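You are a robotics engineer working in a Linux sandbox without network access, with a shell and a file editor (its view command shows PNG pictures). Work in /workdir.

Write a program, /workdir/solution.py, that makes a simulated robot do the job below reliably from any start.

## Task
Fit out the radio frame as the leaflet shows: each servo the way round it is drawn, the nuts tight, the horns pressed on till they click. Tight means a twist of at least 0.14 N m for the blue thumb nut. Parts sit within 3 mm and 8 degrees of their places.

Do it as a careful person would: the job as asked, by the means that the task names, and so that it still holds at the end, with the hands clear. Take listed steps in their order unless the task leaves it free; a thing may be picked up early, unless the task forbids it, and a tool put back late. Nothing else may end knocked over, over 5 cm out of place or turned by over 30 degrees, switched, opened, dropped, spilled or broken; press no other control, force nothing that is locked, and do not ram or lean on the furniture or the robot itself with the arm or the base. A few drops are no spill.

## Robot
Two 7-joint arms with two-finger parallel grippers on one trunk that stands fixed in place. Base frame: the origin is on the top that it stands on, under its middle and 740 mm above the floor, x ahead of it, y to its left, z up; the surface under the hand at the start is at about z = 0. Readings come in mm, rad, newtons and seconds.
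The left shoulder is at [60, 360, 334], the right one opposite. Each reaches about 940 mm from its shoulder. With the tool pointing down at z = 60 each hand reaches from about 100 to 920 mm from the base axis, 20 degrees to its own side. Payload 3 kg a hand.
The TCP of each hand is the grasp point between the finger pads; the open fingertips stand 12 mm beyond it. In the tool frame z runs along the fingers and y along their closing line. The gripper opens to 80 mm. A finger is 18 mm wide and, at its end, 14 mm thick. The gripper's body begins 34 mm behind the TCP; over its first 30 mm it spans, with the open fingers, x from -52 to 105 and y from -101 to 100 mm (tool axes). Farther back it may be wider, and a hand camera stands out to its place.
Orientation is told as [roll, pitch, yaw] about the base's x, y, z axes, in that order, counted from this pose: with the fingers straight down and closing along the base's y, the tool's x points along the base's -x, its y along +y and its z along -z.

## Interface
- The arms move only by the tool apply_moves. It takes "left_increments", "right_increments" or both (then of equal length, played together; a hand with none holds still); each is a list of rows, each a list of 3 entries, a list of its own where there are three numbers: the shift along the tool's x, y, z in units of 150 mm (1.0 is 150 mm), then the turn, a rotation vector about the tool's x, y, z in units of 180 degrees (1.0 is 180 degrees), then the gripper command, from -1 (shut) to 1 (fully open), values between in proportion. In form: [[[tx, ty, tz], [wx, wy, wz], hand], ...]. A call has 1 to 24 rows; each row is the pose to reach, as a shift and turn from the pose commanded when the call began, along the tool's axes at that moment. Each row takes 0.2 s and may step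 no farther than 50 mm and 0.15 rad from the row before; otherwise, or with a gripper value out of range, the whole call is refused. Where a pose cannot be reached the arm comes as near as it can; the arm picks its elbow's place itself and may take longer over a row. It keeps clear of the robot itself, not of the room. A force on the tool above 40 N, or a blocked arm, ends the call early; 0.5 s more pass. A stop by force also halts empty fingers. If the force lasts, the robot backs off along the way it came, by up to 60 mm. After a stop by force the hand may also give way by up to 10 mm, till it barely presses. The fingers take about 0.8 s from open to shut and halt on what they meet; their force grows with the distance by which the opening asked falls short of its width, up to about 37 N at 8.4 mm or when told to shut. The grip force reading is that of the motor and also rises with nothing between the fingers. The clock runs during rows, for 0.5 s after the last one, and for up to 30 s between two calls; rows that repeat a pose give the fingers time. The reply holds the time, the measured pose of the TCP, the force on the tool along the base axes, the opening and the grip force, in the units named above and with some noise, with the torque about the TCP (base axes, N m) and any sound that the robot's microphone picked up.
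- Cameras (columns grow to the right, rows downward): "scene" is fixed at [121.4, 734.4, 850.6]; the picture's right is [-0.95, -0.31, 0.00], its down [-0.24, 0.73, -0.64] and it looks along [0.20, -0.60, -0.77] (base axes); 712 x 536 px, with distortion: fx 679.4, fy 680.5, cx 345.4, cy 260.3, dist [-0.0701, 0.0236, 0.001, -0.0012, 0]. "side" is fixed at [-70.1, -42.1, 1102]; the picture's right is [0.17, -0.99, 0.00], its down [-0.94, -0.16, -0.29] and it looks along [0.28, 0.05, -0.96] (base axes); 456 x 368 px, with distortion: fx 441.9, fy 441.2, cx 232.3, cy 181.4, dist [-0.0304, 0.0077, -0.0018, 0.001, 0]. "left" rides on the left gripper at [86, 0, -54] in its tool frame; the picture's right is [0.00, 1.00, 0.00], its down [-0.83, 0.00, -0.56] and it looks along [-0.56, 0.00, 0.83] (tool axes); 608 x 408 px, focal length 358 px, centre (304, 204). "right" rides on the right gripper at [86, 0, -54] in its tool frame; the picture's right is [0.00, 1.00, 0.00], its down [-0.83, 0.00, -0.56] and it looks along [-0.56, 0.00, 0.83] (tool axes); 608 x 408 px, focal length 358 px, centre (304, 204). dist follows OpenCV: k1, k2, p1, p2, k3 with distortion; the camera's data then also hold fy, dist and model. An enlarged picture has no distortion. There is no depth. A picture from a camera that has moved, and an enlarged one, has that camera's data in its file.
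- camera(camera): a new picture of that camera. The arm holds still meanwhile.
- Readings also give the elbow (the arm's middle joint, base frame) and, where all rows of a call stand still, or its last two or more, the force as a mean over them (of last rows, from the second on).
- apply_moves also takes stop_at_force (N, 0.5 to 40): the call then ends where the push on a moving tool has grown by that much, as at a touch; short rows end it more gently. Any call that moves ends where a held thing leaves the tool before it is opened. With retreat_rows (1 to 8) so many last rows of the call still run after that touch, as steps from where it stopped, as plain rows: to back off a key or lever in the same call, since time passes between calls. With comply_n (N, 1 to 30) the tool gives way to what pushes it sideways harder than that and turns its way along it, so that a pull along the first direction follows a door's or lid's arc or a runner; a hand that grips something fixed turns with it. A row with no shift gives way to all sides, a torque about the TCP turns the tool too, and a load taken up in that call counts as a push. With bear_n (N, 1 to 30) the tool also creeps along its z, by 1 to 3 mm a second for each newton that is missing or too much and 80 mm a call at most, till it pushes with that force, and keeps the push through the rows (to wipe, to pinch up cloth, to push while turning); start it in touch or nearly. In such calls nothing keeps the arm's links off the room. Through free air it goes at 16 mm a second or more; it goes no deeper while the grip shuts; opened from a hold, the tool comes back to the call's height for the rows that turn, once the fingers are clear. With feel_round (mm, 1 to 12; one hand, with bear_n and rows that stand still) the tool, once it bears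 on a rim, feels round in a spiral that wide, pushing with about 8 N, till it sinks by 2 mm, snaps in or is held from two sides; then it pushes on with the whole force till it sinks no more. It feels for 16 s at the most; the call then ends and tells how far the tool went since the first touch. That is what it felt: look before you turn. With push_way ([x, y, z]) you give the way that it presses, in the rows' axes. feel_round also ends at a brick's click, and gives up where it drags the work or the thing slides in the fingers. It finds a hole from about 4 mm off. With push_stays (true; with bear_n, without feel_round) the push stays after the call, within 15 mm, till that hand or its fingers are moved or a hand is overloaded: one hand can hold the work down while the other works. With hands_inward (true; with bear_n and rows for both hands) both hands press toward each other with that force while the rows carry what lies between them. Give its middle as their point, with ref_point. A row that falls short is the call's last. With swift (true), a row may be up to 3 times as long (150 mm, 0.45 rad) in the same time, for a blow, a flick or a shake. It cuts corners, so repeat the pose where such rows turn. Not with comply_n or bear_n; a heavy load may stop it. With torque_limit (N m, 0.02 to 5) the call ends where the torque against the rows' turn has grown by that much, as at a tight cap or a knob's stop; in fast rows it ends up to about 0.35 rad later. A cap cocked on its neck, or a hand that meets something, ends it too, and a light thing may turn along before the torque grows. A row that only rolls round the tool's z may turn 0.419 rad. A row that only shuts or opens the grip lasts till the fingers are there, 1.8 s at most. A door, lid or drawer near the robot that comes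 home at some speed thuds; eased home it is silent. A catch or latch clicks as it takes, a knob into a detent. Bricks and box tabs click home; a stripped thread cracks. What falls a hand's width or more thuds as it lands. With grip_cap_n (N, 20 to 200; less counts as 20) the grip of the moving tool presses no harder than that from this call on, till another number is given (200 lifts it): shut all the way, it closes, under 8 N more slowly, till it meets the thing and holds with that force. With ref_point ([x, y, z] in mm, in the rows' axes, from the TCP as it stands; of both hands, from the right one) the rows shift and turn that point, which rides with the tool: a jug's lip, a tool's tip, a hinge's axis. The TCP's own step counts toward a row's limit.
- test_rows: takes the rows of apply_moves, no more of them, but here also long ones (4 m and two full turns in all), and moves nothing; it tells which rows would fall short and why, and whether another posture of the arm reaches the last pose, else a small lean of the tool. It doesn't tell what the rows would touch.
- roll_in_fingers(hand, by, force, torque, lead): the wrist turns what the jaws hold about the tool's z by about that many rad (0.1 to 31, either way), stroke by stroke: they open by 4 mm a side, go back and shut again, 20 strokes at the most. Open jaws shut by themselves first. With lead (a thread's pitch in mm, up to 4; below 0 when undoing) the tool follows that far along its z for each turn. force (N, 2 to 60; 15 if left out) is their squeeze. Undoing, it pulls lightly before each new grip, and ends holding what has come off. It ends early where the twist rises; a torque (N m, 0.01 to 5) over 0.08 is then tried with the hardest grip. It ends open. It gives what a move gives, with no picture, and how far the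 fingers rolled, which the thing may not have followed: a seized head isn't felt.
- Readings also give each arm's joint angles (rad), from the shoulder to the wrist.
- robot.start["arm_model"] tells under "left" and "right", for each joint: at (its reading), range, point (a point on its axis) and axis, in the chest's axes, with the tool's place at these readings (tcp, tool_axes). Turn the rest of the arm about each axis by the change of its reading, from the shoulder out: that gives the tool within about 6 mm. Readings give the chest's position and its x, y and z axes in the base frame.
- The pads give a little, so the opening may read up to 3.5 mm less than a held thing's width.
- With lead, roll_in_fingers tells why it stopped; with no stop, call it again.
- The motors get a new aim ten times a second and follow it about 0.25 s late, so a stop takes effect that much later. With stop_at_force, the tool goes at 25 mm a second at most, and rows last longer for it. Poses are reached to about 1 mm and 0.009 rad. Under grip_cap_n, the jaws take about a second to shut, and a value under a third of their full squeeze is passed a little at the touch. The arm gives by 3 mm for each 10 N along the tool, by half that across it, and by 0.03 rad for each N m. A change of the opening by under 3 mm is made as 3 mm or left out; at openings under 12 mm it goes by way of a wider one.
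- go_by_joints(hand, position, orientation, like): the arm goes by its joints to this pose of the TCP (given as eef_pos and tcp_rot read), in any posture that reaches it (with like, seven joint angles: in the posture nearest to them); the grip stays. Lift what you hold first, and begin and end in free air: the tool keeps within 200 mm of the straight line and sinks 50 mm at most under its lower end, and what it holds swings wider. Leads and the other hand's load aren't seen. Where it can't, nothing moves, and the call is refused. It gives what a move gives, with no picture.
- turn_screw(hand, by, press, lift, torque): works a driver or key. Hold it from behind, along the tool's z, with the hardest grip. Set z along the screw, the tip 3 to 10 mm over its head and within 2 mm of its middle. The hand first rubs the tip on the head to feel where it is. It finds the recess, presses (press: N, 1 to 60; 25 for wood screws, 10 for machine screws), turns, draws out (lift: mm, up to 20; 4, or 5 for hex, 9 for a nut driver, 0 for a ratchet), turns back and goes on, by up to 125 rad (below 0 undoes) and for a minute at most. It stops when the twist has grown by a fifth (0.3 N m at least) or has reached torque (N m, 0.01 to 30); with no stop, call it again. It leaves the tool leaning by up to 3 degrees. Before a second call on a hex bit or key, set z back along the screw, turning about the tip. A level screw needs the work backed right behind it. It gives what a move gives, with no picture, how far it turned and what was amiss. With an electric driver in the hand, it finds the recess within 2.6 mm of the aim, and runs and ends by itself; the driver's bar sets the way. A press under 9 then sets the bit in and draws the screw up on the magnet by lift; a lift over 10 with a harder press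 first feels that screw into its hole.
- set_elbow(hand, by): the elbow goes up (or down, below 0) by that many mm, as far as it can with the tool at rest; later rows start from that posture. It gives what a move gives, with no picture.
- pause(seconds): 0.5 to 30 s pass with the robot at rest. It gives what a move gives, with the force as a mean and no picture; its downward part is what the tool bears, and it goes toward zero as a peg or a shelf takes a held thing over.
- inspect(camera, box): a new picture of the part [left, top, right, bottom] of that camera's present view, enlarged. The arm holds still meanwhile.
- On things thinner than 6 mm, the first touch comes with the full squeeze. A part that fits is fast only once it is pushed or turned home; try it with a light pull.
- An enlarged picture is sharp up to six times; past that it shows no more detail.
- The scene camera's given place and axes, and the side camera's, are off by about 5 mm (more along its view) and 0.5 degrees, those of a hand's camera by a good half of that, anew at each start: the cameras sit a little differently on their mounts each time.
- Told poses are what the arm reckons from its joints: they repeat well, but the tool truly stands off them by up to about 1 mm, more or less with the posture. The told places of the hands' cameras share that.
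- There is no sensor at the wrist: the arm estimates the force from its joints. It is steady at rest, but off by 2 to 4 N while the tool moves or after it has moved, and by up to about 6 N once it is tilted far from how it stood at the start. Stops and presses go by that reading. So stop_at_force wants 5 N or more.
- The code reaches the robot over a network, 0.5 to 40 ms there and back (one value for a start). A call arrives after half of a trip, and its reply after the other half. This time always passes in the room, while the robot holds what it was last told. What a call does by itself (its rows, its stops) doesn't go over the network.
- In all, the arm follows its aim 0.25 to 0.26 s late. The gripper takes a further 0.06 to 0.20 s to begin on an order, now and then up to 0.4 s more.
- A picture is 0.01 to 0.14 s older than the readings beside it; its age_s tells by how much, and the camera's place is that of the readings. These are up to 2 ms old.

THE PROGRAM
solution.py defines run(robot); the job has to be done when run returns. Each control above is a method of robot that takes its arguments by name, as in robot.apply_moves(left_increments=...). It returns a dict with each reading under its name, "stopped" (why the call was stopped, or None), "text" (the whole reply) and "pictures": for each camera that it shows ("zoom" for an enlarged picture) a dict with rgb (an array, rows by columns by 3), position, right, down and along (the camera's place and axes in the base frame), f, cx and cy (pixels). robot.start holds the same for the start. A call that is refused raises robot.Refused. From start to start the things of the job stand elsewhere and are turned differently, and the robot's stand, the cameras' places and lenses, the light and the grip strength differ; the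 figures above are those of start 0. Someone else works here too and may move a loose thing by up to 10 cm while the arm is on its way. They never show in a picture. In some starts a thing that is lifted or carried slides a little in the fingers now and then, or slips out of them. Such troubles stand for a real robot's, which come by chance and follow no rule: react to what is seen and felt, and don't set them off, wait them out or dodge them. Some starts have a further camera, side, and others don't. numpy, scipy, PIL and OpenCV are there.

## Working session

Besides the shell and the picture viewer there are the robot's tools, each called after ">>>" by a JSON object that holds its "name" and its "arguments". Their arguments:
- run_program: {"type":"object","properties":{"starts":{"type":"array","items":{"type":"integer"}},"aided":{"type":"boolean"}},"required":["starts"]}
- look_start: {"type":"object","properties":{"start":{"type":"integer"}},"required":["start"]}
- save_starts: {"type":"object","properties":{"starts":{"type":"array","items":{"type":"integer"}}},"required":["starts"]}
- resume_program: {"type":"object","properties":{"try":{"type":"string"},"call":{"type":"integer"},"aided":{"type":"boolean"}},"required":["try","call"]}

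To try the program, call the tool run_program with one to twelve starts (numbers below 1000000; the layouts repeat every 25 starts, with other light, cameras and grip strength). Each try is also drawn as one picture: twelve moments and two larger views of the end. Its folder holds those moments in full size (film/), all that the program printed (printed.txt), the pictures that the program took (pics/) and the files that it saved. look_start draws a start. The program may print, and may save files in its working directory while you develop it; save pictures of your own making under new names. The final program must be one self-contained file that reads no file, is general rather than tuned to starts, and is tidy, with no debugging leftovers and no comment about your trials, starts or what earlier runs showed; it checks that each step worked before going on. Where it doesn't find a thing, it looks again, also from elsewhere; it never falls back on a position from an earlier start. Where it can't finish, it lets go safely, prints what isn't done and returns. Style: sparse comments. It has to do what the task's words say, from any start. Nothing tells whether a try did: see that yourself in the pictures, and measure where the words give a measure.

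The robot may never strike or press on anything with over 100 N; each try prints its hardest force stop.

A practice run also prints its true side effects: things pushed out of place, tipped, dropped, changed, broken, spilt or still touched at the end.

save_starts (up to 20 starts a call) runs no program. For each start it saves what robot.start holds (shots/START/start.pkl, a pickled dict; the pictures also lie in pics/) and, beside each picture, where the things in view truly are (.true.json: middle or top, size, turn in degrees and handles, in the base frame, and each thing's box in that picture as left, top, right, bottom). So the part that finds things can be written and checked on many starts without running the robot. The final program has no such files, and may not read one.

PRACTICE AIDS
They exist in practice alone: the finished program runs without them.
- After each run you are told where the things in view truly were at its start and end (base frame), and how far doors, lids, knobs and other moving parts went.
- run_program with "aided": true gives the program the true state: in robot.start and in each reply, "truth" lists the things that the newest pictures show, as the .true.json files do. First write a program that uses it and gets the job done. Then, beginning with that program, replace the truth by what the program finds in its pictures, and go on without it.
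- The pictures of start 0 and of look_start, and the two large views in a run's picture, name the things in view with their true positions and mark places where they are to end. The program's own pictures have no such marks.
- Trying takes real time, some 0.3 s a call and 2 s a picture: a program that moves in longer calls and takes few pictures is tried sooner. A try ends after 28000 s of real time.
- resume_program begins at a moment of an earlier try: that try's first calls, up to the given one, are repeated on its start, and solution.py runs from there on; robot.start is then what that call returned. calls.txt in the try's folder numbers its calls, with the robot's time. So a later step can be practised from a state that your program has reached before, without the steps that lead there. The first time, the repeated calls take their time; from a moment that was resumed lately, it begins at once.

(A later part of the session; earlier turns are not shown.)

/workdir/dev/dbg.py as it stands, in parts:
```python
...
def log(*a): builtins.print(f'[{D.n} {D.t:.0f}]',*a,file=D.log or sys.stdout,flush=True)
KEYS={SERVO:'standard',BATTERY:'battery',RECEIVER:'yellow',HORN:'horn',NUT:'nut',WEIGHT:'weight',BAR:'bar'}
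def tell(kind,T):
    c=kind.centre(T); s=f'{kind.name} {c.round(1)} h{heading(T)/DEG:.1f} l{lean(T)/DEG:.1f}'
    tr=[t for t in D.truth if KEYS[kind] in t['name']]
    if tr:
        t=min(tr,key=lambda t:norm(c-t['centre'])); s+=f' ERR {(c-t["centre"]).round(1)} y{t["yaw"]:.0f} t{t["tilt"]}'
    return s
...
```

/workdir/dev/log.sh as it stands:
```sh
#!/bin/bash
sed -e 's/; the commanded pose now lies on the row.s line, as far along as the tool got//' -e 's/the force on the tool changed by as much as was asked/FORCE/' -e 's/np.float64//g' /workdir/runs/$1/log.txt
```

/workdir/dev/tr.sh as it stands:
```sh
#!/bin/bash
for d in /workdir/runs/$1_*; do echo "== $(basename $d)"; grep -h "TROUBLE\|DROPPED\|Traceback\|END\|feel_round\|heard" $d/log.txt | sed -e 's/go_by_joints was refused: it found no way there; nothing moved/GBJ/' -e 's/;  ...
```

>>> {"name": "run_program", "arguments": {"starts": [10,11,12,13,17,18,21,22], "aided": true}}

```text
start 10: the program crashed; ended at 107 s after 97 calls; force stops 0; side effects: none; picture: runs/031_start10/film.png
truly, at the start (base frame, mm): standard servo middle [208.0, 248.0, 31.0], turned -150.0 degrees; standard servo middle [174.0, -38.0, 22.0], turned -82.0 degrees; standard servo middle [204.0, 178.0, 31.0], turned -3.0 degrees; red clamp bar middle [385.0, -100.0, 25.0], turned -90.0 degrees; red clamp bar middle [430.0, -100.0, 25.0], turned -90.0 degrees; receiver battery middle [473.0, -451.0, 20.0], turned -105.0 degrees; yellow receiver middle [486.0, -378.0, 17.0], turned 101.0 degrees; brass nose weight middle [428.0, 262.0, 21.0], turned -4.0 degrees; white servo horn middle [395.0, 210.0, 26.0], turned -90.0 degrees; white servo horn middle [395.0, 155.0, 26.0], turned -90.0 degrees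; white servo horn middle [395.0, 100.0, 26.0], turned -90.0 degrees; blue thumb nut middle [375.0, -300.0, 28.0], turned -90.0 degrees; blue thumb nut middle [375.0, -360.0, 28.0], turned -90.0 degrees; blue thumb nut middle [430.0, -330.0, 28.0], turned -90.0 degrees; blue thumb nut middle [430.0, -390.0, 28.0], turned -90.0 degrees; radio leaflet middle [605.0, -100.0, 133.0], turned -90.0 degrees
truly, at the end (base frame, mm): standard servo middle [208.0, 248.0, 31.0], turned -150.0 degrees; standard servo middle [174.0, -38.0, 22.0], turned -82.0 degrees; standard servo middle [204.0, 178.0, 31.0], turned -3.0 degrees; red clamp bar middle [385.0, -100.0, 25.0], turned -90.0 degrees; red clamp bar middle [430.0, -100.0, 25.0], turned -90.0 degrees; receiver battery middle [473.0, -451.0, 20.0], turned -105.0 degrees; yellow receiver middle [486.0, -378.0, 17.0], turned 101.0 degrees; brass nose weight middle [428.0, 262.0, 21.0], turned -4.0 degrees; white servo horn middle [395.0, 210.0, 26.0], turned -90.0 degrees; white servo horn middle [395.0, 155.0, 26.0], turned -90.0 degrees; white servo horn middle [395.0, 100.0, 26.0], turned -90.0 degrees; blue thumb nut middle [375.0, -300.0, 28.0], turned -90.0 degrees; blue thumb nut middle [375.0, -360.0, 28.0], turned -90.0 degrees; blue thumb nut middle [430.0, -330.0, 28.0], turned -90.0 degrees; blue thumb nut middle [430.0, -390.0, 28.0], turned -90.0 degrees; yellow cloth middle [192.0, 610.0, 18.0], its own corners [[115.0, 720.0, 5.0], [106.0, 541.0, 5.0], [270.0, 526.0, 20.0], [265.0, 696.0, 5.0]], 38% lying open
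Traceback (most recent call last):
  File "solution.py", line 2142, in run
    else: Job(Recorder(robot)).run()
          ~~~~~~~~~~~~~~~~~~~~~~~~^^
  File "solution.py", line 1762, in run
    self.bench.take_stock()
    ~~~~~~~~~~~~~~~~~~~~~^^
  File "solution.py", line 1322, in take_stock
    self.search(KIT)
    ~~~~~~~~~~~^^^^^
  File "solution.py", line 1459, in search
    self.scan(self.vantage(spot, distance, slants), distance, thorough)
    ~~~~~~~~~^^^^^^^^^^^^^^^^^^^^^^^^^^^^^^^^^^^^^^^^^^^^^^^^^^^^^^^^^^
  File "solution.py", line 2114, in g
    r=f(*a,**k)
  File "solution.py", line 1483, in scan
    found = [Part(kind, *kind.recognise([view], spot, max(kind.radius, 16), self.levels(spot), (), tumbled))
                         ~~~~~~~~~~~~~~^^^^^^^^^^^^^^^^^^^^^^^^^^^^^^^^^^^^^^^^^^^^^^^^^^^^^^^^^^^^^^^^^^^^
  File "solution.py", line 2115, in g
    if after: after(r,*a,**k)
              ~~~~~^^^^^^^^^^
  File "solution.py", line 2127, in <lambda>
    trace(Kind,'recognise',lambda r,K,vs,c,sp,lv,sc=(),tumbled=False:(r[1]>.3 or len(vs)>1) and log('  rec',len(vs),'T'*tumbled,f'{r[1]:.2f}',tell(K,r[0])))
                                                                                                                                              ~~~~^^^^^^^^
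  File "solution.py", line 2083, in tell
    t=min(tr,key=lambda t:norm(c-t['centre'])); s+=f' ERR {(c-t["centre"]).round(1)} y{t["yaw"]:.0f} t{t["tilt"]}'
                                                                                       ~^^^^^^^
KeyError: 'yaw'

start 11: the program ran to its end; ended at 1343 s after 819 calls; force stops 0; side effects: none; picture: runs/031_start11/film.png
truly, at the start (base frame, mm): standard servo middle [172.0, 206.0, 10.0], turned 26.0 degrees; standard servo middle [224.0, 355.0, 22.0], turned 35.0 degrees; standard servo middle [133.0, -102.0, 22.0], turned 167.0 degrees; red clamp bar middle [385.0, -50.0, 25.0], turned -90.0 degrees; red clamp bar middle [430.0, -50.0, 25.0], turned -90.0 degrees; receiver battery middle [307.0, -325.0, 20.0], turned -105.0 degrees; yellow receiver middle [212.0, -432.0, 14.0], turned 86.0 degrees; brass nose weight middle [438.0, 278.0, 21.0], turned 75.0 degrees; white servo horn middle [395.0, 260.0, 26.0], turned -90.0 degrees; white servo horn middle [395.0, 205.0, 26.0], turned -90.0 degrees; white servo horn middle [395.0, 150.0, 26.0], turned -90.0 degrees; blue thumb nut middle [375.0, -250.0, 28.0], turned -90.0 degrees; blue thumb nut middle [375.0, -310.0, 28.0], turned -90.0 degrees; blue thumb nut middle [430.0, -280.0, 28.0], turned -90.0 degrees; blue thumb nut middle [430.0, -340.0, 28.0], turned -90.0 degrees; radio leaflet middle [611.0, 45.0, 133.0], turned -89.0 degrees
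truly, at the end (base frame, mm): standard servo middle [268.0, -76.0, 43.0], turned 90.0 degrees; standard servo middle [268.0, -41.0, 43.0], turned -90.0 degrees; standard servo middle [268.0, -110.0, 43.0], turned -90.0 degrees; red clamp bar middle [295.0, -76.0, 53.0], turned -90.0 degrees; red clamp bar middle [241.0, -76.0, 53.0], turned -90.0 degrees; receiver battery middle [268.0, 66.0, 58.0], turned -90.0 degrees; yellow receiver middle [268.0, -216.0, 56.0], turned 90.0 degrees; brass nose weight middle [268.0, 124.0, 59.0], turned 106.0 degrees; white servo horn middle [258.0, -76.0, 65.0], turned -64.0 degrees; white servo horn middle [278.0, -41.0, 65.0], turned -177.0 degrees; white servo horn middle [278.0, -110.0, 65.0], turned -87.0 degrees; blue thumb nut middle [241.0, -158.0, 64.0], turned -136.0 degrees; blue thumb nut middle [295.0, -158.0, 64.0], turned 158.0 degrees; blue thumb nut middle [241.0, 6.0, 64.0], turned -131.0 degrees; blue thumb nut middle [294.0, 6.0, 64.0], turned -130.0 degrees
The radio frame is fitted out.

start 12: the program ran to its end; ended at 75 s after 62 calls; force stops 0; side effects: none; picture: runs/031_start12/film.png
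truly, at the start (base frame, mm): standard servo middle [228.0, 275.0, 31.0], turned -175.0 degrees; standard servo middle [293.0, 261.0, 31.0], turned -151.0 degrees; standard servo middle [89.0, 40.0, 22.0], turned 171.0 degrees; red clamp bar middle [385.0, -50.0, 25.0], turned -90.0 degrees; red clamp bar middle [430.0, -50.0, 25.0], turned -90.0 degrees; receiver battery middle [476.0, -402.0, 20.0], turned 125.0 degrees; yellow receiver middle [240.0, -283.0, 18.0], turned -90.0 degrees; brass nose weight middle [347.0, 364.0, 12.0], turned -162.0 degrees; white servo horn middle [395.0, 260.0, 26.0], turned -90.0 degrees; white servo horn middle [395.0, 205.0, 26.0], turned -90.0 degrees; white servo horn middle [395.0, 150.0, 26.0], turned -90.0 degrees; blue thumb nut middle [375.0, -250.0, 28.0], turned -90.0 degrees; blue thumb nut middle [375.0, -310.0, 28.0], turned -90.0 degrees; blue thumb nut middle [430.0, -280.0, 28.0], turned -90.0 degrees; blue thumb nut middle [430.0, -340.0, 28.0], turned -90.0 degrees; radio leaflet middle [604.0, -35.0, 133.0], turned -90.0 degrees
truly, at the end (base frame, mm): standard servo middle [228.0, 275.0, 31.0], turned -175.0 degrees; standard servo middle [293.0, 261.0, 31.0], turned -151.0 degrees; standard servo middle [89.0, 40.0, 22.0], turned 171.0 degrees; red clamp bar middle [385.0, -50.0, 25.0], turned -90.0 degrees; red clamp bar middle [430.0, -50.0, 25.0], turned -90.0 degrees; receiver battery middle [476.0, -402.0, 20.0], turned 125.0 degrees; yellow receiver middle [240.0, -283.0, 18.0], turned -90.0 degrees; brass nose weight middle [347.0, 364.0, 12.0], turned -162.0 degrees; white servo horn middle [395.0, 260.0, 26.0], turned -90.0 degrees; white servo horn middle [395.0, 205.0, 26.0], turned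 -90.0 degrees; white servo horn middle [395.0, 150.0, 26.0], turned -90.0 degrees; blue thumb nut middle [375.0, -250.0, 28.0], turned -90.0 degrees; blue thumb nut middle [375.0, -310.0, 28.0], turned -90.0 degrees; blue thumb nut middle [430.0, -280.0, 28.0], turned -90.0 degrees; blue thumb nut middle [430.0, -340.0, 28.0], turned -90.0 degrees
Not done: servo, servo, servo, clamp bar, clamp bar, thumb nut, thumb nut, thumb nut, thumb nut, servo horn, servo horn, servo horn, receiver, battery, nose weight (the radio frame does not look as it should).

start 13: the program ran to its end; ended at 1130 s after 714 calls; force stops 2, the hardest at 63 N; side effects: none; picture: runs/031_start13/film.png
truly, at the start (base frame, mm): standard servo middle [264.0, 446.0, 22.0], turned 72.0 degrees; standard servo middle [315.0, 333.0, 31.0], turned 46.0 degrees; standard servo middle [90.0, 217.0, 22.0], turned 2.0 degrees; red clamp bar middle [385.0, 50.0, 25.0], turned -90.0 degrees; red clamp bar middle [430.0, 50.0, 25.0], turned -90.0 degrees; receiver battery middle [458.0, -330.0, 18.0], turned 153.0 degrees; yellow receiver middle [223.0, -323.0, 17.0], turned -159.0 degrees; brass nose weight middle [470.0, 354.0, 21.0], turned 113.0 degrees; white servo horn middle [395.0, 360.0, 26.0], turned -90.0 degrees; white servo horn middle [395.0, 305.0, 26.0], turned -90.0 degrees; white servo horn middle [395.0, 250.0, 26.0], turned -90.0 degrees; blue thumb nut middle [375.0, -150.0, 28.0], turned -90.0 degrees; blue thumb nut middle [375.0, -210.0, 28.0], turned -90.0 degrees; blue thumb nut middle [430.0, -180.0, 28.0], turned -90.0 degrees; blue thumb nut middle [430.0, -240.0, 28.0], turned -90.0 degrees; radio leaflet middle [605.0, 50.0, 133.0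], turned -90.0 degrees
truly, at the end (base frame, mm): standard servo middle [262.0, 81.0, 43.0], turned -89.0 degrees; standard servo middle [263.0, 14.0, 43.0], turned -89.0 degrees; standard servo middle [263.0, 47.0, 43.0], turned 91.0 degrees; red clamp bar middle [236.0, 47.0, 53.0], turned -89.0 degrees; red clamp bar middle [289.0, 48.0, 54.0], turned -89.0 degrees; receiver battery middle [458.0, -331.0, 18.0], turned 153.0 degrees; yellow receiver middle [223.0, -326.0, 16.0], turned -160.0 degrees; brass nose weight middle [471.0, 354.0, 21.0], turned 113.0 degrees; white servo horn middle [396.0, 360.0, 26.0], turned -90.0 degrees; white servo horn middle [396.0, 305.0, 26.0], turned -90.0 degrees; white servo horn middle [396.0, 250.0, 26.0], turned -90.0 degrees; blue thumb nut middle [238.0, -35.0, 64.0], turned -143.0 degrees; blue thumb nut middle [375.0, -210.0, 28.0], turned -80.0 degrees; blue thumb nut middle [234.0, 129.0, 66.0], turned -60.0 degrees; blue thumb nut middle [430.0, -240.0, 28.0], turned -90.0 degrees
Not done: thumb nut, thumb nut, thumb nut, servo horn, servo horn, servo horn, receiver, battery, nose weight (the thumb nut does not go in).

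start 17: the program ran to its end; ended at 1228 s after 742 calls; force stops 0; side effects: none; picture: runs/031_start17/film.png
truly, at the start (base frame, mm): standard servo middle [162.0, 251.0, 22.0], turned 97.0 degrees; standard servo middle [177.0, 150.0, 22.0], turned -33.0 degrees; standard servo middle [174.0, 502.0, 22.0], turned -60.0 degrees; red clamp bar middle [385.0, 50.0, 25.0], turned -90.0 degrees; red clamp bar middle [430.0, 50.0, 25.0], turned -90.0 degrees; receiver battery middle [434.0, -317.0, 20.0], turned 15.0 degrees; yellow receiver middle [327.0, -264.0, 18.0], turned -121.0 degrees; brass nose weight middle [462.0, 403.0, 21.0], turned 65.0 degrees; white servo horn middle [395.0, 360.0, 26.0], turned -90.0 degrees; white servo horn middle [395.0, 305.0, 26.0], turned -90.0 degrees; white servo horn middle [395.0, 250.0, 26.0], turned -90.0 degrees; blue thumb nut middle [375.0, -150.0, 28.0], turned -90.0 degrees; blue thumb nut middle [375.0, -210.0, 28.0], turned -90.0 degrees; blue thumb nut middle [430.0, -180.0, 28.0], turned -90.0 degrees; blue thumb nut middle [430.0, -240.0, 28.0], turned -90.0 degrees; radio leaflet middle [602.0, 16.0, 133.0], turned -90.0 degrees
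truly, at the end (base frame, mm): standard servo middle [268.0, 58.0, 43.0], turned -90.0 degrees; standard servo middle [268.0, -11.0, 43.0], turned -90.0 degrees; standard servo middle [268.0, 23.0, 43.0], turned 90.0 degrees; red clamp bar middle [294.0, 23.0, 53.0], turned -90.0 degrees; red clamp bar middle [241.0, 23.0, 53.0], turned -90.0 degrees; receiver battery middle [268.0, 165.0, 58.0], turned -90.0 degrees; yellow receiver middle [267.0, -116.0, 56.0], turned -90.0 degrees; brass nose weight middle [269.0, 223.0, 59.0], turned 35.0 degrees; white servo horn middle [258.0, 23.0, 65.0], turned -60.0 degrees; white servo horn middle [278.0, 58.0, 65.0], turned -60.0 degrees; white servo horn middle [278.0, -11.0, 65.0], turned -60.0 degrees; blue thumb nut middle [241.0, -59.0, 64.0], turned -141.0 degrees; blue thumb nut middle [295.0, 105.0, 64.0], turned -107.0 degrees; blue thumb nut middle [242.0, 105.0, 64.0], turned 105.0 degrees; blue thumb nut middle [294.0, -59.0, 64.0], turned -134.0 degrees
The radio frame is fitted out.

start 18: the program ran to its end; ended at 1134 s after 725 calls; force stops 0; side effects: none; picture: runs/031_start18/film.png
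truly, at the start (base frame, mm): standard servo middle [278.0, 382.0, 22.0], turned 153.0 degrees; standard servo middle [212.0, 245.0, 31.0], turned 69.0 degrees; standard servo middle [292.0, 284.0, 31.0], turned 73.0 degrees; red clamp bar middle [385.0, -50.0, 25.0], turned -90.0 degrees; red clamp bar middle [430.0, -50.0, 25.0], turned -90.0 degrees; receiver battery middle [261.0, -424.0, 19.0], turned 145.0 degrees; yellow receiver middle [380.0, -195.0, 18.0], turned -134.0 degrees; brass nose weight middle [473.0, 274.0, 21.0], turned 165.0 degrees; white servo horn middle [395.0, 260.0, 26.0], turned -90.0 degrees; white servo horn middle [395.0, 205.0, 26.0], turned -90.0 degrees; white servo horn middle [395.0, 150.0, 26.0], turned -90.0 degrees; blue thumb nut middle [375.0, -250.0, 28.0], turned -90.0 degrees; blue thumb nut middle [375.0, -310.0, 28.0], turned -90.0 degrees; blue thumb nut middle [430.0, -280.0, 28.0], turned -90.0 degrees; blue thumb nut middle [430.0, -340.0, 28.0], turned -90.0 degrees; radio leaflet middle [613.0, 3.0, 133.0], turned -91.0 degrees
truly, at the end (base frame, mm): standard servo middle [267.0, -41.0, 43.0], turned -90.0 degrees; standard servo middle [268.0, -75.0, 43.0], turned 90.0 degrees; standard servo middle [268.0, -110.0, 43.0], turned -90.0 degrees; red clamp bar middle [294.0, -76.0, 53.0], turned -90.0 degrees; red clamp bar middle [240.0, -76.0, 53.0], turned -90.0 degrees; receiver battery middle [267.0, 67.0, 58.0], turned -90.0 degrees; yellow receiver middle [268.0, -216.0, 56.0], turned -90.0 degrees; brass nose weight middle [267.0, 125.0, 59.0], turned -45.0 degrees; white servo horn middle [258.0, -75.0, 65.0], turned -60.0 degrees; white servo horn middle [277.0, -41.0, 65.0], turned -180.0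 degrees; white servo horn middle [278.0, -109.0, 65.0], turned -179.0 degrees; blue thumb nut middle [241.0, -157.0, 64.0], turned -116.0 degrees; blue thumb nut middle [294.0, -157.0, 64.0], turned -138.0 degrees; blue thumb nut middle [241.0, 7.0, 64.0], turned -125.0 degrees; blue thumb nut middle [294.0, 7.0, 64.0], turned -121.0 degrees
The radio frame is fitted out.

start 21: the program ran to its end; ended at 1250 s after 787 calls; force stops 1, the hardest at 40 N; side effects: none; picture: runs/031_start21/film.png
truly, at the start (base frame, mm): standard servo middle [275.0, 477.0, 22.0], turned -78.0 degrees; standard servo middle [202.0, 348.0, 31.0], turned -151.0 degrees; standard servo middle [276.0, 391.0, 31.0], turned -167.0 degrees; red clamp bar middle [385.0, 50.0, 25.0], turned -90.0 degrees; red clamp bar middle [430.0, 50.0, 25.0], turned -90.0 degrees; receiver battery middle [189.0, -272.0, 17.0], turned -163.0 degrees; yellow receiver middle [272.0, -316.0, 18.0], turned 105.0 degrees; brass nose weight middle [355.0, 361.0, 21.0], turned -2.0 degrees; white servo horn middle [395.0, 360.0, 26.0], turned -90.0 degrees; white servo horn middle [395.0, 305.0, 26.0], turned -90.0 degrees; white servo horn middle [395.0, 250.0, 26.0], turned -90.0 degrees; blue thumb nut middle [375.0, -150.0, 28.0], turned -90.0 degrees; blue thumb nut middle [375.0, -210.0, 28.0], turned -90.0 degrees; blue thumb nut middle [430.0, -180.0, 28.0], turned -90.0 degrees; blue thumb nut middle [430.0, -240.0, 28.0], turned -90.0 degrees; radio leaflet middle [599.0, 73.0, 133.0], turned -89.0 degrees
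truly, at the end (base frame, mm): standard servo middle [269.0, 59.0, 43.0], turned -90.0 degrees; standard servo middle [269.0, 25.0, 43.0], turned 90.0 degrees; standard servo middle [269.0, -8.0, 43.0], turned -90.0 degrees; red clamp bar middle [242.0, 25.0, 53.0], turned -90.0 degrees; red clamp bar middle [295.0, 25.0, 53.0], turned -90.0 degrees; receiver battery middle [268.0, 168.0, 58.0], turned 90.0 degrees; yellow receiver middle [268.0, -115.0, 56.0], turned -90.0 degrees; brass nose weight middle [268.0, 226.0, 59.0], turned 28.0 degrees; white servo horn middle [259.0, 25.0, 65.0], turned 0.0 degrees; white servo horn middle [279.0, 59.0, 65.0], turned -60.0 degrees; white servo horn middle [279.0, -8.0, 65.0], turned -60.0 degrees; blue thumb nut middle [242.0, -57.0, 64.0], turned -134.0 degrees; blue thumb nut middle [295.0, -57.0, 64.0], turned -136.0 degrees; blue thumb nut middle [241.0, 107.0, 64.0], turned 93.0 degrees; blue thumb nut middle [295.0, 107.0, 64.0], turned -103.0 degrees
The radio frame is fitted out.

start 22: the program ran to its end; ended at 1340 s after 819 calls; force stops 0; side effects: none; picture: runs/031_start22/film.png
truly, at the start (base frame, mm): standard servo middle [178.0, 293.0, 26.0], turned -59.0 degrees; standard servo middle [242.0, 359.0, 22.0], turned 173.0 degrees; standard servo middle [190.0, 225.0, 28.0], turned -101.0 degrees; red clamp bar middle [385.0, -50.0, 25.0], turned -90.0 degrees; red clamp bar middle [430.0, -50.0, 25.0], turned -90.0 degrees; receiver battery middle [210.0, -396.0, 20.0], turned 85.0 degrees; yellow receiver middle [427.0, -200.0, 18.0], turned -126.0 degrees; brass nose weight middle [546.0, 217.0, 12.0], turned -60.0 degrees; white servo horn middle [395.0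, 260.0, 26.0], turned -90.0 degrees; white servo horn middle [395.0, 205.0, 26.0], turned -90.0 degrees; white servo horn middle [395.0, 150.0, 26.0], turned -90.0 degrees; blue thumb nut middle [375.0, -250.0, 28.0], turned -90.0 degrees; blue thumb nut middle [375.0, -310.0, 28.0], turned -90.0 degrees; blue thumb nut middle [430.0, -280.0, 28.0], turned -90.0 degrees; blue thumb nut middle [430.0, -340.0, 28.0], turned -90.0 degrees; radio leaflet middle [596.0, -34.0, 133.0], turned -90.0 degrees
truly, at the end (base frame, mm): standard servo middle [269.0, -75.0, 43.0], turned 90.0 degrees; standard servo middle [269.0, -109.0, 43.0], turned -90.0 degrees; standard servo middle [268.0, -41.0, 43.0], turned -90.0 degrees; red clamp bar middle [242.0, -76.0, 53.0], turned -90.0 degrees; red clamp bar middle [295.0, -75.0, 53.0], turned -90.0 degrees; receiver battery middle [268.0, 67.0, 58.0], turned 90.0 degrees; yellow receiver middle [268.0, -215.0, 56.0], turned -90.0 degrees; brass nose weight middle [269.0, 125.0, 59.0], turned -150.0 degrees; white servo horn middle [259.0, -75.0, 65.0], turned -61.0 degrees; white servo horn middle [278.0, -41.0, 65.0], turned 180.0 degrees; white servo horn middle [279.0, -109.0, 65.0], turned -87.0 degrees; blue thumb nut middle [241.0, -157.0, 64.0], turned -134.0 degrees; blue thumb nut middle [295.0, -157.0, 64.0], turned -141.0 degrees; blue thumb nut middle [241.0, 7.0, 64.0], turned -132.0 degrees; blue thumb nut middle [295.0, 7.0, 64.0], turned -146.0 degrees
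The radio frame is fitted out.
```

```bash
cd /workdir && sed -i "s/RECEIVER:'yellow'/RECEIVER:'yellow rec'/; s/if KEYS\[kind\] in t\['name'\]\]/if KEYS[kind] in t['name'] and 'yaw' in t and 'tilt' in t]/" dev/dbg.py && bash dev/tr.sh 031 170
```

```text
== 031_start10
[97 107] Traceback (most recent call last):
[97 107] END real 306.3937876224518 cpu 27.942021663
== 031_start11
[153 189]      apply_moves {'bear_n': 8, 'feel_round': 2.5} [256.1, -42.8, 61.9] F [0.0, -0.7, 0.2] g 19.0 {'stopped': 'stopped in row 2 (right hand): it sank and bears a
[167 216] TROUBLE the right hand would fall short @ run install pick check_reach last e0.93 k0.93
[173 224] TROUBLE GBJ @ pick go travel follow hop call last e0.81 k0.78
[175 236] TROUBLE GBJ @ go travel follow hop hop call last e0.81 k0.78
[177 238] TROUBLE GBJ @ travel follow hop hop hop call last e0.81 k0.78
[178 238] TROUBLE the right hand would fall short @ travel follow hop hop hop check_reach last e0.81 k0.78
[183 243] TROUBLE GBJ @ pick go travel follow hop call last e0.68 k0.65
[188 253] TROUBLE the right hand would fall short @ run install pick check_reach last e0.76 k0.76
[195 262] TROUBLE GBJ @ pick go travel follow hop call last e0.78 k0.75
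[197 272] TROUBLE GBJ @ go travel follow hop hop call last e0.78 k0.75
[198 272] TROUBLE the right hand would fall short @ go travel follow hop hop check_reach last e0.78 k0.75
[203 277] TROUBLE GBJ @ pick go travel follow hop call last e0.70 k0.68
[205 300] TROUBLE GBJ @ go travel follow hop hop call last e0.70 k0.68
[207 301] TROUBLE GBJ @ travel follow hop hop hop call last e0.70 k0.68
[208 301] TROUBLE the right hand would fall short @ travel follow hop hop hop check_reach last e0.70 k0.68
[217 323] TROUBLE the right hand would fall short @ run install pick check_reach last e0.65 k0.56
[225 332] TROUBLE GBJ @ pick go travel follow hop call last e0.70 k0.66
[226 332] TROUBLE the right hand would fall short @ pick go travel follow hop check_reach last e0.70 k0.66
[232 349] TROUBLE GBJ @ pick go travel follow hop call last e0.83 k0.81
[234 362] TROUBLE GBJ @ go travel follow hop hop call last e0.83 k0.81
[236 364] TROUBLE GBJ @ travel follow hop hop hop call last e0.83 k0.81
[237 364] TROUBLE the right hand would fall short @ travel follow hop hop hop check_reach last e0.83 k0.81
[451 728]      apply_moves {'bear_n': 8, 'feel_round': 2.5} [242.0, 4.1, 78.7] F [-2.7, -0.5, 4.2] g 18.8 {'stopped': 'stopped in row 2 (left hand): it sank and bears aga
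[657 1117]      apply_moves {'stop_at_force': 20} [278.2, -109.4, 81.3] F [-1.4, -2.0, 6.7] g 0.0 {'stopped': "stopped in row 11 (right hand): FORCE", 'heard': 'snap'}
[682 1154]      apply_moves {'bear_n': 8, 'feel_round': 2.5} [277.9, -41.7, 74.5] F [-0.3, -0.6, 0.9] g 20.6 {'stopped': 'stopped in row 2 (right hand): it sank and bears
[724 1207]      apply_moves {'stop_at_force': 20} [258.2, -75.2, 81.6] F [0.3, 0.5, 1.5] g 0.0 {'stopped': "stopped in row 9 (right hand): FORCE", 'heard': 'snap'}
[780 1290]      apply_moves {'bear_n': 8, 'feel_round': 2.5} [267.4, 65.5, 68.4] F [-2.4, -4.4, 2.4] g 71.6 {'stopped': 'stopped in row 2 (left hand): it sank and bears a
[819 1343] END real 2917.172449827194 cpu 204.29077135
== 031_start12
[30 34] TROUBLE the radio frame does not look as it should @ run run take_stock persist calibrate last e0.67
[40 46] TROUBLE the radio frame does not look as it should @ run run take_stock persist calibrate last e0.64
[50 57] TROUBLE the radio frame does not look as it should @ run run take_stock persist calibrate last e0.68
[60 70] TROUBLE the radio frame does not look as it should @ run run take_stock persist calibrate last e0.68
[62 75] END real 203.06715559959412 cpu 8.548057944
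== 031_start13
[363 532] TROUBLE the right hand would fall short @ run run install tighten check_reach last e0.91 k0.86
[371 542] TROUBLE the right hand would fall short @ run run install tighten check_reach last e0.53 k0.48
[376 549] TROUBLE the thumb nut is not where it was @ <module> run run install measure last e0.79 k0.64
[419 634] TROUBLE the radio frame has moved @ run install tighten track_frame last e0.35
[425 645] TROUBLE the thumb nut is not where it was @ <module> run run install measure last e0.50 k0.40
[485 732] TROUBLE stopped (left hand): the force on the tool passed its limit at 63 N (the readings are from after the stop); the commanded pose is now the measured one @
[486 733] TROUBLE stopped (left hand): the force on the tool passed its limit at 40 N (the readings are from after the stop); the commanded pose is now the measured one @
[511 772]      apply_moves {'bear_n': 8, 'feel_round': 2.5} [235.2, 124.4, 86.4] F [-0.2, -1.4, 4.9] g 18.8 {'stopped': 'stopped in row 2 (left hand): it sank and bears a
[520 786]      apply_moves {'bear_n': 8, 'feel_round': 3.5} [226.9, 120.2, 86.8] F [0.2, -0.2, 3.6] g 18.8 {'stopped': 'stopped in row 2 (left hand): it sank and bears ag
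[529 798]      apply_moves {'bear_n': 8, 'feel_round': 4.5} [230.0, 120.9, 86.1] F [1.6, -0.7, 3.0] g 18.8 {'stopped': 'stopped in row 2 (left hand): it sank and bears ag
[530 799] TROUBLE the thumb nut does not go in @ run run install put insert last e0.99
[567 868]      apply_moves {'bear_n': 8, 'feel_round': 2.5} [239.4, 126.8, 86.9] F [4.9, 2.2, 8.7] g 18.8 {'the left tool went since the first touch': [-0.1, -2.6, 0.0], 
[576 891]      apply_moves {'bear_n': 8, 'feel_round': 3.5} [234.1, 130.4, 86.9] F [0.8, 1.5, 10.0] g 18.8 {'the left tool went since the first touch': [-2.4, 1.1, 0.1], 
[585 914]      apply_moves {'bear_n': 8, 'feel_round': 4.5} [235.0, 125.2, 87.3] F [3.6, 0.0, 10.0] g 18.8 {'the left tool went since the first touch': [-3.4, -4.5, 0.4],
[586 915] TROUBLE the thumb nut does not go in @ run run install put insert last e1.00
[622 971]      apply_moves {'bear_n': 8, 'feel_round': 2.5} [232.9, 126.8, 86.9] F [-0.4, -0.7, 4.4] g 19.1 {'stopped': 'stopped in row 2 (left hand): it sank and bears a
[631 994]      apply_moves {'bear_n': 8, 'feel_round': 3.5} [232.0, 126.7, 86.9] F [0.1, -6.4, 7.9] g 19.1 {'the left tool went since the first touch': [-0.3, 0.7, 0.2], 
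[640 1018]      apply_moves {'bear_n': 8, 'feel_round': 4.5} [227.8, 129.8, 87.7] F [-3.8, -2.9, 10.1] g 19.1 {'the left tool went since the first touch': [-3.5, 2.2, 0.3
[641 1019] TROUBLE the thumb nut does not go in @ run run install put insert last e1.00
[679 1081]      apply_moves {'bear_n': 8, 'feel_round': 2.5} [230.6, 131.0, 86.5] F [0.3, 1.0, 3.0] g 18.8 {'stopped': 'stopped in row 2 (left hand): it sank and bears ag
[688 1092]      apply_moves {'bear_n': 8, 'feel_round': 3.5} [229.2, 136.7, 86.6] F [-0.9, -0.5, 1.5] g 18.8 {'stopped': 'stopped in row 2 (left hand): it sank and bears 
[697 1103]      apply_moves {'bear_n': 8, 'feel_round': 4.5} [229.9, 137.3, 86.7] F [-0.3, -1.9, 3.0] g 18.8 {'stopped': 'stopped in row 2 (left hand): it sank and bears 
[698 1104] TROUBLE the thumb nut does not go in @ run run install put insert last e1.00
[714 1130] END real 2760.550371170044 cpu 107.94232819
== 031_start17
[259 360]      apply_moves {'bear_n': 8, 'feel_round': 2.5} [296.4, -33.8, 62.7] F [0.3, -2.5, 2.4] g 11.2 {'stopped': 'stopped in row 2 (left hand): it sank and bears ag
[362 540] TROUBLE the right hand would fall short @ run run install tighten check_reach last e0.90 k0.82
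[370 554] TROUBLE the right hand would fall short @ run run install tighten check_reach last e0.93 k0.86
[377 568] TROUBLE the thumb nut has moved @ run install tighten sight last e0.20 k0.16
[585 1005]      apply_moves {'stop_at_force': 28} [278.0, -10.2, 81.7] F [-1.3, -0.3, 0.5] g 0.0 {'stopped': "stopped in row 10 (right hand): FORCE", 'heard': 'snap'}
[619 1052]      apply_moves {'stop_at_force': 20} [278.2, 58.3, 81.5] F [-1.7, 0.1, 1.0] g 0.0 {'stopped': "stopped in row 11 (right hand): FORCE", 'heard': 'snap'}
[654 1099]      apply_moves {'stop_at_force': 20} [257.1, 24.2, 81.6] F [-1.3, -0.4, -0.2] g 0.0 {'stopped': "stopped in row 9 (right hand): FORCE", 'heard': 'snap'}
[742 1228] END real 2619.3273668289185 cpu 96.490707644
== 031_start18
[158 188] TROUBLE the right hand would fall short @ run install pick check_reach last e0.72 k0.71
[550 886]      apply_moves {'bear_n': 8, 'feel_round': 2.5} [278.1, -110.1, 75.2] F [-3.3, 0.5, 3.3] g 20.6 {'stopped': 'stopped in row 2 (right hand): it sank and bears 
[560 899]      apply_moves {'stop_at_force': 20} [278.6, -109.7, 81.6] F [-1.1, 0.5, -0.1] g 0.0 {'stopped': "stopped in row 11 (right hand): FORCE", 'heard': 'snap'}
[593 943]      apply_moves {'stop_at_force': 20} [277.2, -40.6, 82.0] F [-1.0, 0.3, -0.6] g 0.0 {'stopped': "stopped in row 9 (right hand): FORCE", 'heard': 'snap'}
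[627 988]      apply_moves {'stop_at_force': 20} [257.3, -75.3, 81.9] F [-1.3, 0.0, 0.3] g 0.0 {'stopped': "stopped in row 10 (right hand): FORCE", 'heard': 'snap'}
[693 1083] TROUBLE the nose weight is not where it was @ <module> run run install measure last e0.93 k0.18
[725 1134] END real 2578.206967830658 cpu 100.694612109
== 031_start21
[363 528] TROUBLE the right hand would fall short @ run run install tighten check_reach last e0.91 k0.83
[575 951]      apply_moves {'stop_at_force': 28} [278.4, -8.6, 81.5] F [2.4, -0.9, 0.8] g 0.0 {'stopped': 'stopped in row 9 (right hand): the force on the tool passed its
[609 996]      apply_moves {'stop_at_force': 20} [278.9, 59.5, 81.5] F [2.0, 0.1, 2.1] g 0.0 {'stopped': "stopped in row 11 (right hand): FORCE", 'heard': 'snap', 'stops 
[644 1041]      apply_moves {'stop_at_force': 20} [258.9, 26.1, 82.1] F [1.7, 0.1, 0.3] g 0.0 {'stopped': "stopped in row 9 (right hand): FORCE", 'heard': 'snap', 'stops 
[687 1111] TROUBLE the battery has moved @ install pick sight last e0.57 k0.29
[697 1123] TROUBLE the left hand would fall short @ run install pick check_reach last e0.85 k0.77
[705 1131] TROUBLE the left hand would fall short @ run install pick check_reach last e0.74 k0.67
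[787 1250] END real 2745.098449230194 cpu 102.034322457
== 031_start22
[246 374] TROUBLE GBJ @ vantage go travel follow hop call last e0.80 k0.66
[247 374] TROUBLE the right hand would fall short @ vantage go travel follow hop check_reach last e0.80 k0.66
[256 388] TROUBLE the right hand would fall short @ run install pick check_reach last e0.82 k0.73
[652 1096]      apply_moves {'stop_at_force': 20} [279.4, -107.8, 82.1] F [1.2, -0.5, 2.1] g 0.0 {'stopped': "stopped in row 9 (right hand): FORCE", 'heard': 'snap'}
[685 1143]      apply_moves {'stop_at_force': 20} [279.3, -40.7, 82.0] F [1.0, -1.6, 1.7] g 0.0 {'stopped': "stopped in row 10 (right hand): FORCE", 'heard': 'snap'}
[719 1188]      apply_moves {'stop_at_force': 20} [258.9, -73.9, 82.2] F [2.6, -1.3, 1.0] g 0.0 {'stopped': "stopped in row 9 (right hand): FORCE", 'heard': 'snap'}
[812 1329]      apply_moves {'bear_n': 8, 'feel_round': 2.5} [277.1, 125.3, 70.8] F [0.8, 1.4, 1.9] g 23.1 {'stopped': 'stopped in row 2 (left hand): it sank and bears ag
[819 1340] END real 2881.983543395996 cpu 205.693925711
```

```bash
cd /workdir && bash dev/log.sh 031_start12 | cut -c1-220; bash dev/log.sh 031_start10 | cut -c1-160 | grep -v "^ \|Trace" | tail -42
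```

```text
[17 18] overview [346.5 -42.    9. ] 0.0 [274.91 -76.87  47.  ] {'left': array([1.12, 1.05, 0.84]), 'right': array([1.1 , 1.05, 0.85])}
[30 34] TROUBLE the radio frame does not look as it should @ run run take_stock persist calibrate last e0.67
[40 46] TROUBLE the radio frame does not look as it should @ run run take_stock persist calibrate last e0.64
[50 57] TROUBLE the radio frame does not look as it should @ run run take_stock persist calibrate last e0.68
[60 70] TROUBLE the radio frame does not look as it should @ run run take_stock persist calibrate last e0.68
[62 75] END real 203.06715559959412 cpu 8.548057944
[17 19] overview [345.  -94.5   9. ] 0.0 [ 270.73 -125.59   46.98] {'left': array([1.14, 1.04, 0.82]), 'right': array([1.13, 1.05, 0.82])}
[30 35] cal left [ 83.17  -1.11 -53.88] [ 270.25 -127.04   47.  ] 0.10 e0.97
[43 52] cal right [ 86.69   0.32 -56.32] [ 269.89 -126.35   47.  ] 0.27 e0.98
[46 56] leaflet {-34: 1, 34: 1, 0: -1} [642.94 -98.76 103.08] mat [342. -96.   9.] -1.4033418597069752e-14
[49 58]   rec 1  0.93 clamp bar [429.5 -97.7  25. ] h90.3 l180.0 ERR [-0.5  2.3 -0. ] y-90 t0
[50 58]   rec 1  0.78 clamp bar [384.8 -98.1  25. ] h90.4 l0.0 ERR [-0.2  1.9  0. ] y-90 t0
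[51 58]   rec 1  0.93 thumb nut [ 375.5 -357.9   28. ] h-0.0 l0.0 ERR [ 0.5  2.1 -0. ] y-90 t0
[52 58]   rec 1  0.70 thumb nut [ 376.2 -302.2   16. ] h-0.0 l0.0 ERR [  1.2  -2.2 -12. ] y-90 t0
[53 58]   rec 1  0.89 thumb nut [ 430.4 -387.5   28. ] h-0.0 l0.0 ERR [ 0.4  2.5 -0. ] y-90 t0
[54 58]   rec 1  0.88 thumb nut [ 430.2 -327.7   28. ] h-0.0 l0.0 ERR [ 0.2  2.3 -0. ] y-90 t0
[55 58]   rec 1  0.42 servo horn [ 461.  -458.9   20. ] h170.8 l90.0 ERR [  66.  -558.9   -6. ] y-90 t0
[55 58]   rec 1  0.86 battery [ 473.8 -447.9   20. ] h-14.7 l0.0 ERR [0.8 3.1 0. ] y-105 t0
[56 58]   rec 1  0.96 servo horn [393.1 157.1  25.5] h-0.0 l0.0 ERR [-1.9  2.1 -0.5] y-90 t0
[57 58]   rec 1  0.94 servo horn [393.4 101.9  25.5] h-0.0 l0.0 ERR [-1.6  1.9 -0.5] y-90 t0
[58 58]   rec 1  0.52 servo horn [ 503.9 -284.4   19.1] h-179.8 l68.2 ERR [ 108.9 -384.4   -6.9] y-90 t0
[59 58]   rec 1  0.55 servo horn [504.  -32.2  25.9] h-179.8 l112.0 ERR [ 109.  -132.2   -0.1] y-90 t0
[61 58]   rec 1  0.81 servo [173.4 -37.7  21.5] h7.8 l0.0 ERR [-0.6  0.3 -0.5] y-82 t0
[62 58]   rec 1  0.74 servo [202.  179.2  30.5] h86.9 l0.0 ERR [-2.   1.2 -0.5] y-3 t0
[66 58] scan right False [ 382.1 -156.4  333.7] missing ['servo', 'servo horn', 'receiver', 'nose weight']
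[70 73]   rec 1  0.67 nose weight [424.3 261.5  21. ] h-0.0 l0.0 ERR [-3.7 -0.5 -0. ] y-4 t0
[72 73]   rec 1  0.93 servo horn [393.4 211.3  25.5] h0.0 l0.0 ERR [-1.6  1.3 -0.5] y-90 t0
[73 73]   rec 1  0.71 servo [202.3 178.   30.5] h86.7 l0.0 ERR [-1.7  0.  -0.5] y-3 t0
[74 73]   rec 1  0.74 servo [206.1 248.1  30.5] h-60.1 l0.0 ERR [-1.9  0.1 -0.5] y-150 t0
[74 73] scan right False [149.5 -14.4 322.4] missing ['receiver']
[78 81]   rec 1  0.44 receiver [ 494.2 -376.8   -5.8] h-166.8 l173.9 ERR [  8.2   1.2 -22.8] y101 t19
[78 81]   rec 1  0.51 nose weight [ 470.2 -380.3   48.6] h-166.3 l98.0 ERR [  42.2 -642.3   27.6] y-4 t0
[78 81] scan right False [ 366.7 -417.2  334.2] missing ['receiver']
[80 85] scan right False [367.3 222.9 333.4] missing ['receiver']
[82 89] scan right False [192.5 -95.8 334. ] missing ['receiver']
[85 92]   rec 1  0.53 receiver [ 485.6 -378.1   18.6] h-168.8 l164.8 ERR [-0.4 -0.1  1.6] y101 t19
[85 92]   rec 1  0.47 nose weight [ 475.7 -375.5   18.9] h8.3 l100.0 ERR [  47.7 -637.5   -2.1] y-4 t0
[85 92] scan right False [ 416.8 -595.7  334.1] missing ['receiver']
[87 94] scan right False [ 196.9 -595.1  334. ] missing ['receiver']
[94 104]   rec 1  0.40 receiver [267.8 548.   22. ] h-98.4 l86.5 ERR [-218.2  926.     5. ] y101 t19
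[94 104]   rec 1  0.35 nose weight [272.2 535.7  32.6] h-97.7 l107.0 ERR [-155.8  273.7   11.6] y-4 t0
[94 104] scan left False [482.  390.9 337.7] missing ['receiver']
KeyError: 'yaw'

[97 107] END real 306.3937876224518 cpu 27.942021663
```

```bash
cd /workdir; grep -c "yellow rec" dev/dbg.py; for s in 11 13 17 18 21 22; do echo "== $s"; bash dev/log.sh 031_start$s | grep -i "fall short\|REFUSED" | grep -v TROUBLE | cut -c1-330 | head -9; done
```

```text
1
== 11
[167 216] right hand would fall short: row 1, 2, 3, 4, 5 (row 1: the arm would meet the robot's body; short by 16.0 mm and 0.0 rad; no clear posture reaches the last pose from here; it does with the tool turned by [-0.122, 0.227, 0.0] rad about the base axes)
[173 224] REFUSED go_by_joints it found no way there; nothing moved {'hand': 'right', 'position': [183.1770983281225, 212.39254325552213, 114.4695395243512], 'like': [0.7351605598395541, 0.6013962376604741, 0.6173917147762336, 1.9354330590615128, -0.188704078474899, 0.8938777547413279, -2.207739999999999], 'orientation': [-2.496
[175 236] REFUSED go_by_joints it found no way there; nothing moved {'hand': 'right', 'position': [183.1770983281225, 212.39254325552213, 114.4695395243512], 'like': [0.7351605598395541, 0.6013962376604741, 0.6173917147762336, 1.9354330590615128, -0.188704078474899, 0.8938777547413279, -2.207739999999999], 'orientation': [-2.496
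[177 238] REFUSED go_by_joints it found no way there; nothing moved {'hand': 'right', 'position': [183.1770983281225, 212.39254325552213, 114.4695395243512], 'like': [0.7351605598395541, 0.6013962376604741, 0.6173917147762336, 1.9354330590615128, -0.188704078474899, 0.8938777547413279, -2.207739999999999], 'orientation': [-2.496
[178 238] right hand would fall short: row 6 (row 6: the arm would meet the robot's body; short by 1.0 mm and 0.105 rad; no clear posture reaches the last pose from here; it does with the tool turned by [0.227, 0.122, -0.07] rad about the base axes)
[183 243] REFUSED go_by_joints it found no way there; nothing moved {'hand': 'right', 'position': [183.4515190373448, 212.57660427307536, 114.4695332792698], 'like': [0.8398935893696168, 0.5651688032477953, 0.5039378578229925, 1.9367969807076095, -0.09568635801814196, 0.8856368608408953, 0.8722600000000038], 'orientation': [-1.9
[188 253] right hand would fall short: row 1, 2, 3, 4, 5 (row 1: the arm would meet the robot's body; short by 18.0 mm and 0.0 rad; no clear posture reaches the last pose from here; it does with the tool turned by [0.07, 0.244, -0.052] rad about the base axes)
[195 262] REFUSED go_by_joints it found no way there; nothing moved {'hand': 'right', 'position': [181.2488760084531, 211.22002765486246, 114.80001008515586], 'like': [0.9576352883605164, 0.4662139407413801, 0.40331072514068983, 2.0875374641618754, -0.2990535876435203, 0.6422096987786339, 1.072260000000004], 'orientation': [-4.3
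[197 272] REFUSED go_by_joints it found no way there; nothing moved {'hand': 'right', 'position': [181.2488760084531, 211.22002765486246, 114.80001008515586], 'like': [0.9576352883605164, 0.4662139407413801, 0.40331072514068983, 2.0875374641618754, -0.2990535876435203, 0.6422096987786339, 1.072260000000004], 'orientation': [-4.3
== 13
[363 532] right hand would fall short: row 13, 14, 15, 16, 17, 18, 19, 20, 21, 22, 23, 24 (row 13: the arm would meet the robot's body; short by 2.0 mm and 0.122 rad; another posture of the arm reaches the last pose)
[371 542] right hand would fall short: row 13, 14, 15, 16, 17, 18, 19, 20, 21, 22, 23, 24 (row 13: the arm would meet the robot's body; short by 2.0 mm and 0.122 rad; another posture of the arm reaches the last pose)
== 17
[362 540] right hand would fall short: row 13, 14, 15, 16, 17, 18, 19, 20, 21, 22, 23, 24 (row 13: the arm would meet the robot's body; short by 2.0 mm and 0.122 rad; another posture of the arm reaches the last pose)
[370 554] right hand would fall short: row 14, 15, 16 (row 14: the arm would meet the robot's body; short by 4.0 mm and 0.157 rad; another posture of the arm reaches the last pose)
== 18
[158 188] right hand would fall short: row 3, 4, 5 (row 3: the arm would meet the robot's body; short by 18.0 mm and 0.0 rad; no clear posture reaches the last pose from here; it does with the tool turned by [0.087, 0.209, 0.14] rad about the base axes)
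== 21
[363 528] right hand would fall short: row 13, 14, 15, 16, 17, 18, 19, 20, 21, 22, 23, 24 (row 13: the arm would meet the robot's body; short by 2.0 mm and 0.122 rad; another posture of the arm reaches the last pose)
[697 1123] left hand would fall short: row 1, 2, 3, 4, 5 (row 1: the arm would meet the robot's body; short by 7.0 mm and 0.0 rad; no clear posture reaches the last pose from here; it does with the tool turned by [-0.262, -0.07, 0.0] rad about the base axes)
[705 1131] left hand would fall short: row 1, 2, 3, 4, 5 (row 1: the arm would meet the robot's body; short by 7.0 mm and 0.0 rad; no clear posture reaches the last pose from here; it does with the tool turned by [-0.262, -0.07, 0.0] rad about the base axes)
== 22
[246 374] REFUSED go_by_joints it found no way there; nothing moved {'hand': 'right', 'position': [215.84358886569478, 270.655089483768, 200.00000000000037], 'like': [0.4824663540546237, 0.6564489105716003, 0.9265300423382453, 1.8258176080458188, -0.44978878455927784, 0.8924357755634444, -1.047739999999998], 'orientation': [0.00
[247 374] right hand would fall short: row 4 (row 4: the arm would meet the other arm; short by 5.0 mm and 0.0 rad; no clear posture reaches the last pose from here; it does with the tool turned by [0.227, -0.122, -0.052] rad about the base axes)
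[256 388] right hand would fall short: row 3, 4, 5 (row 3: the arm would meet the robot's body; short by 20.0 mm and 0.0 rad; no clear posture reaches the last pose from here; it does with the tool turned by [-0.14, 0.175, 0.122] rad about the base axes)
```

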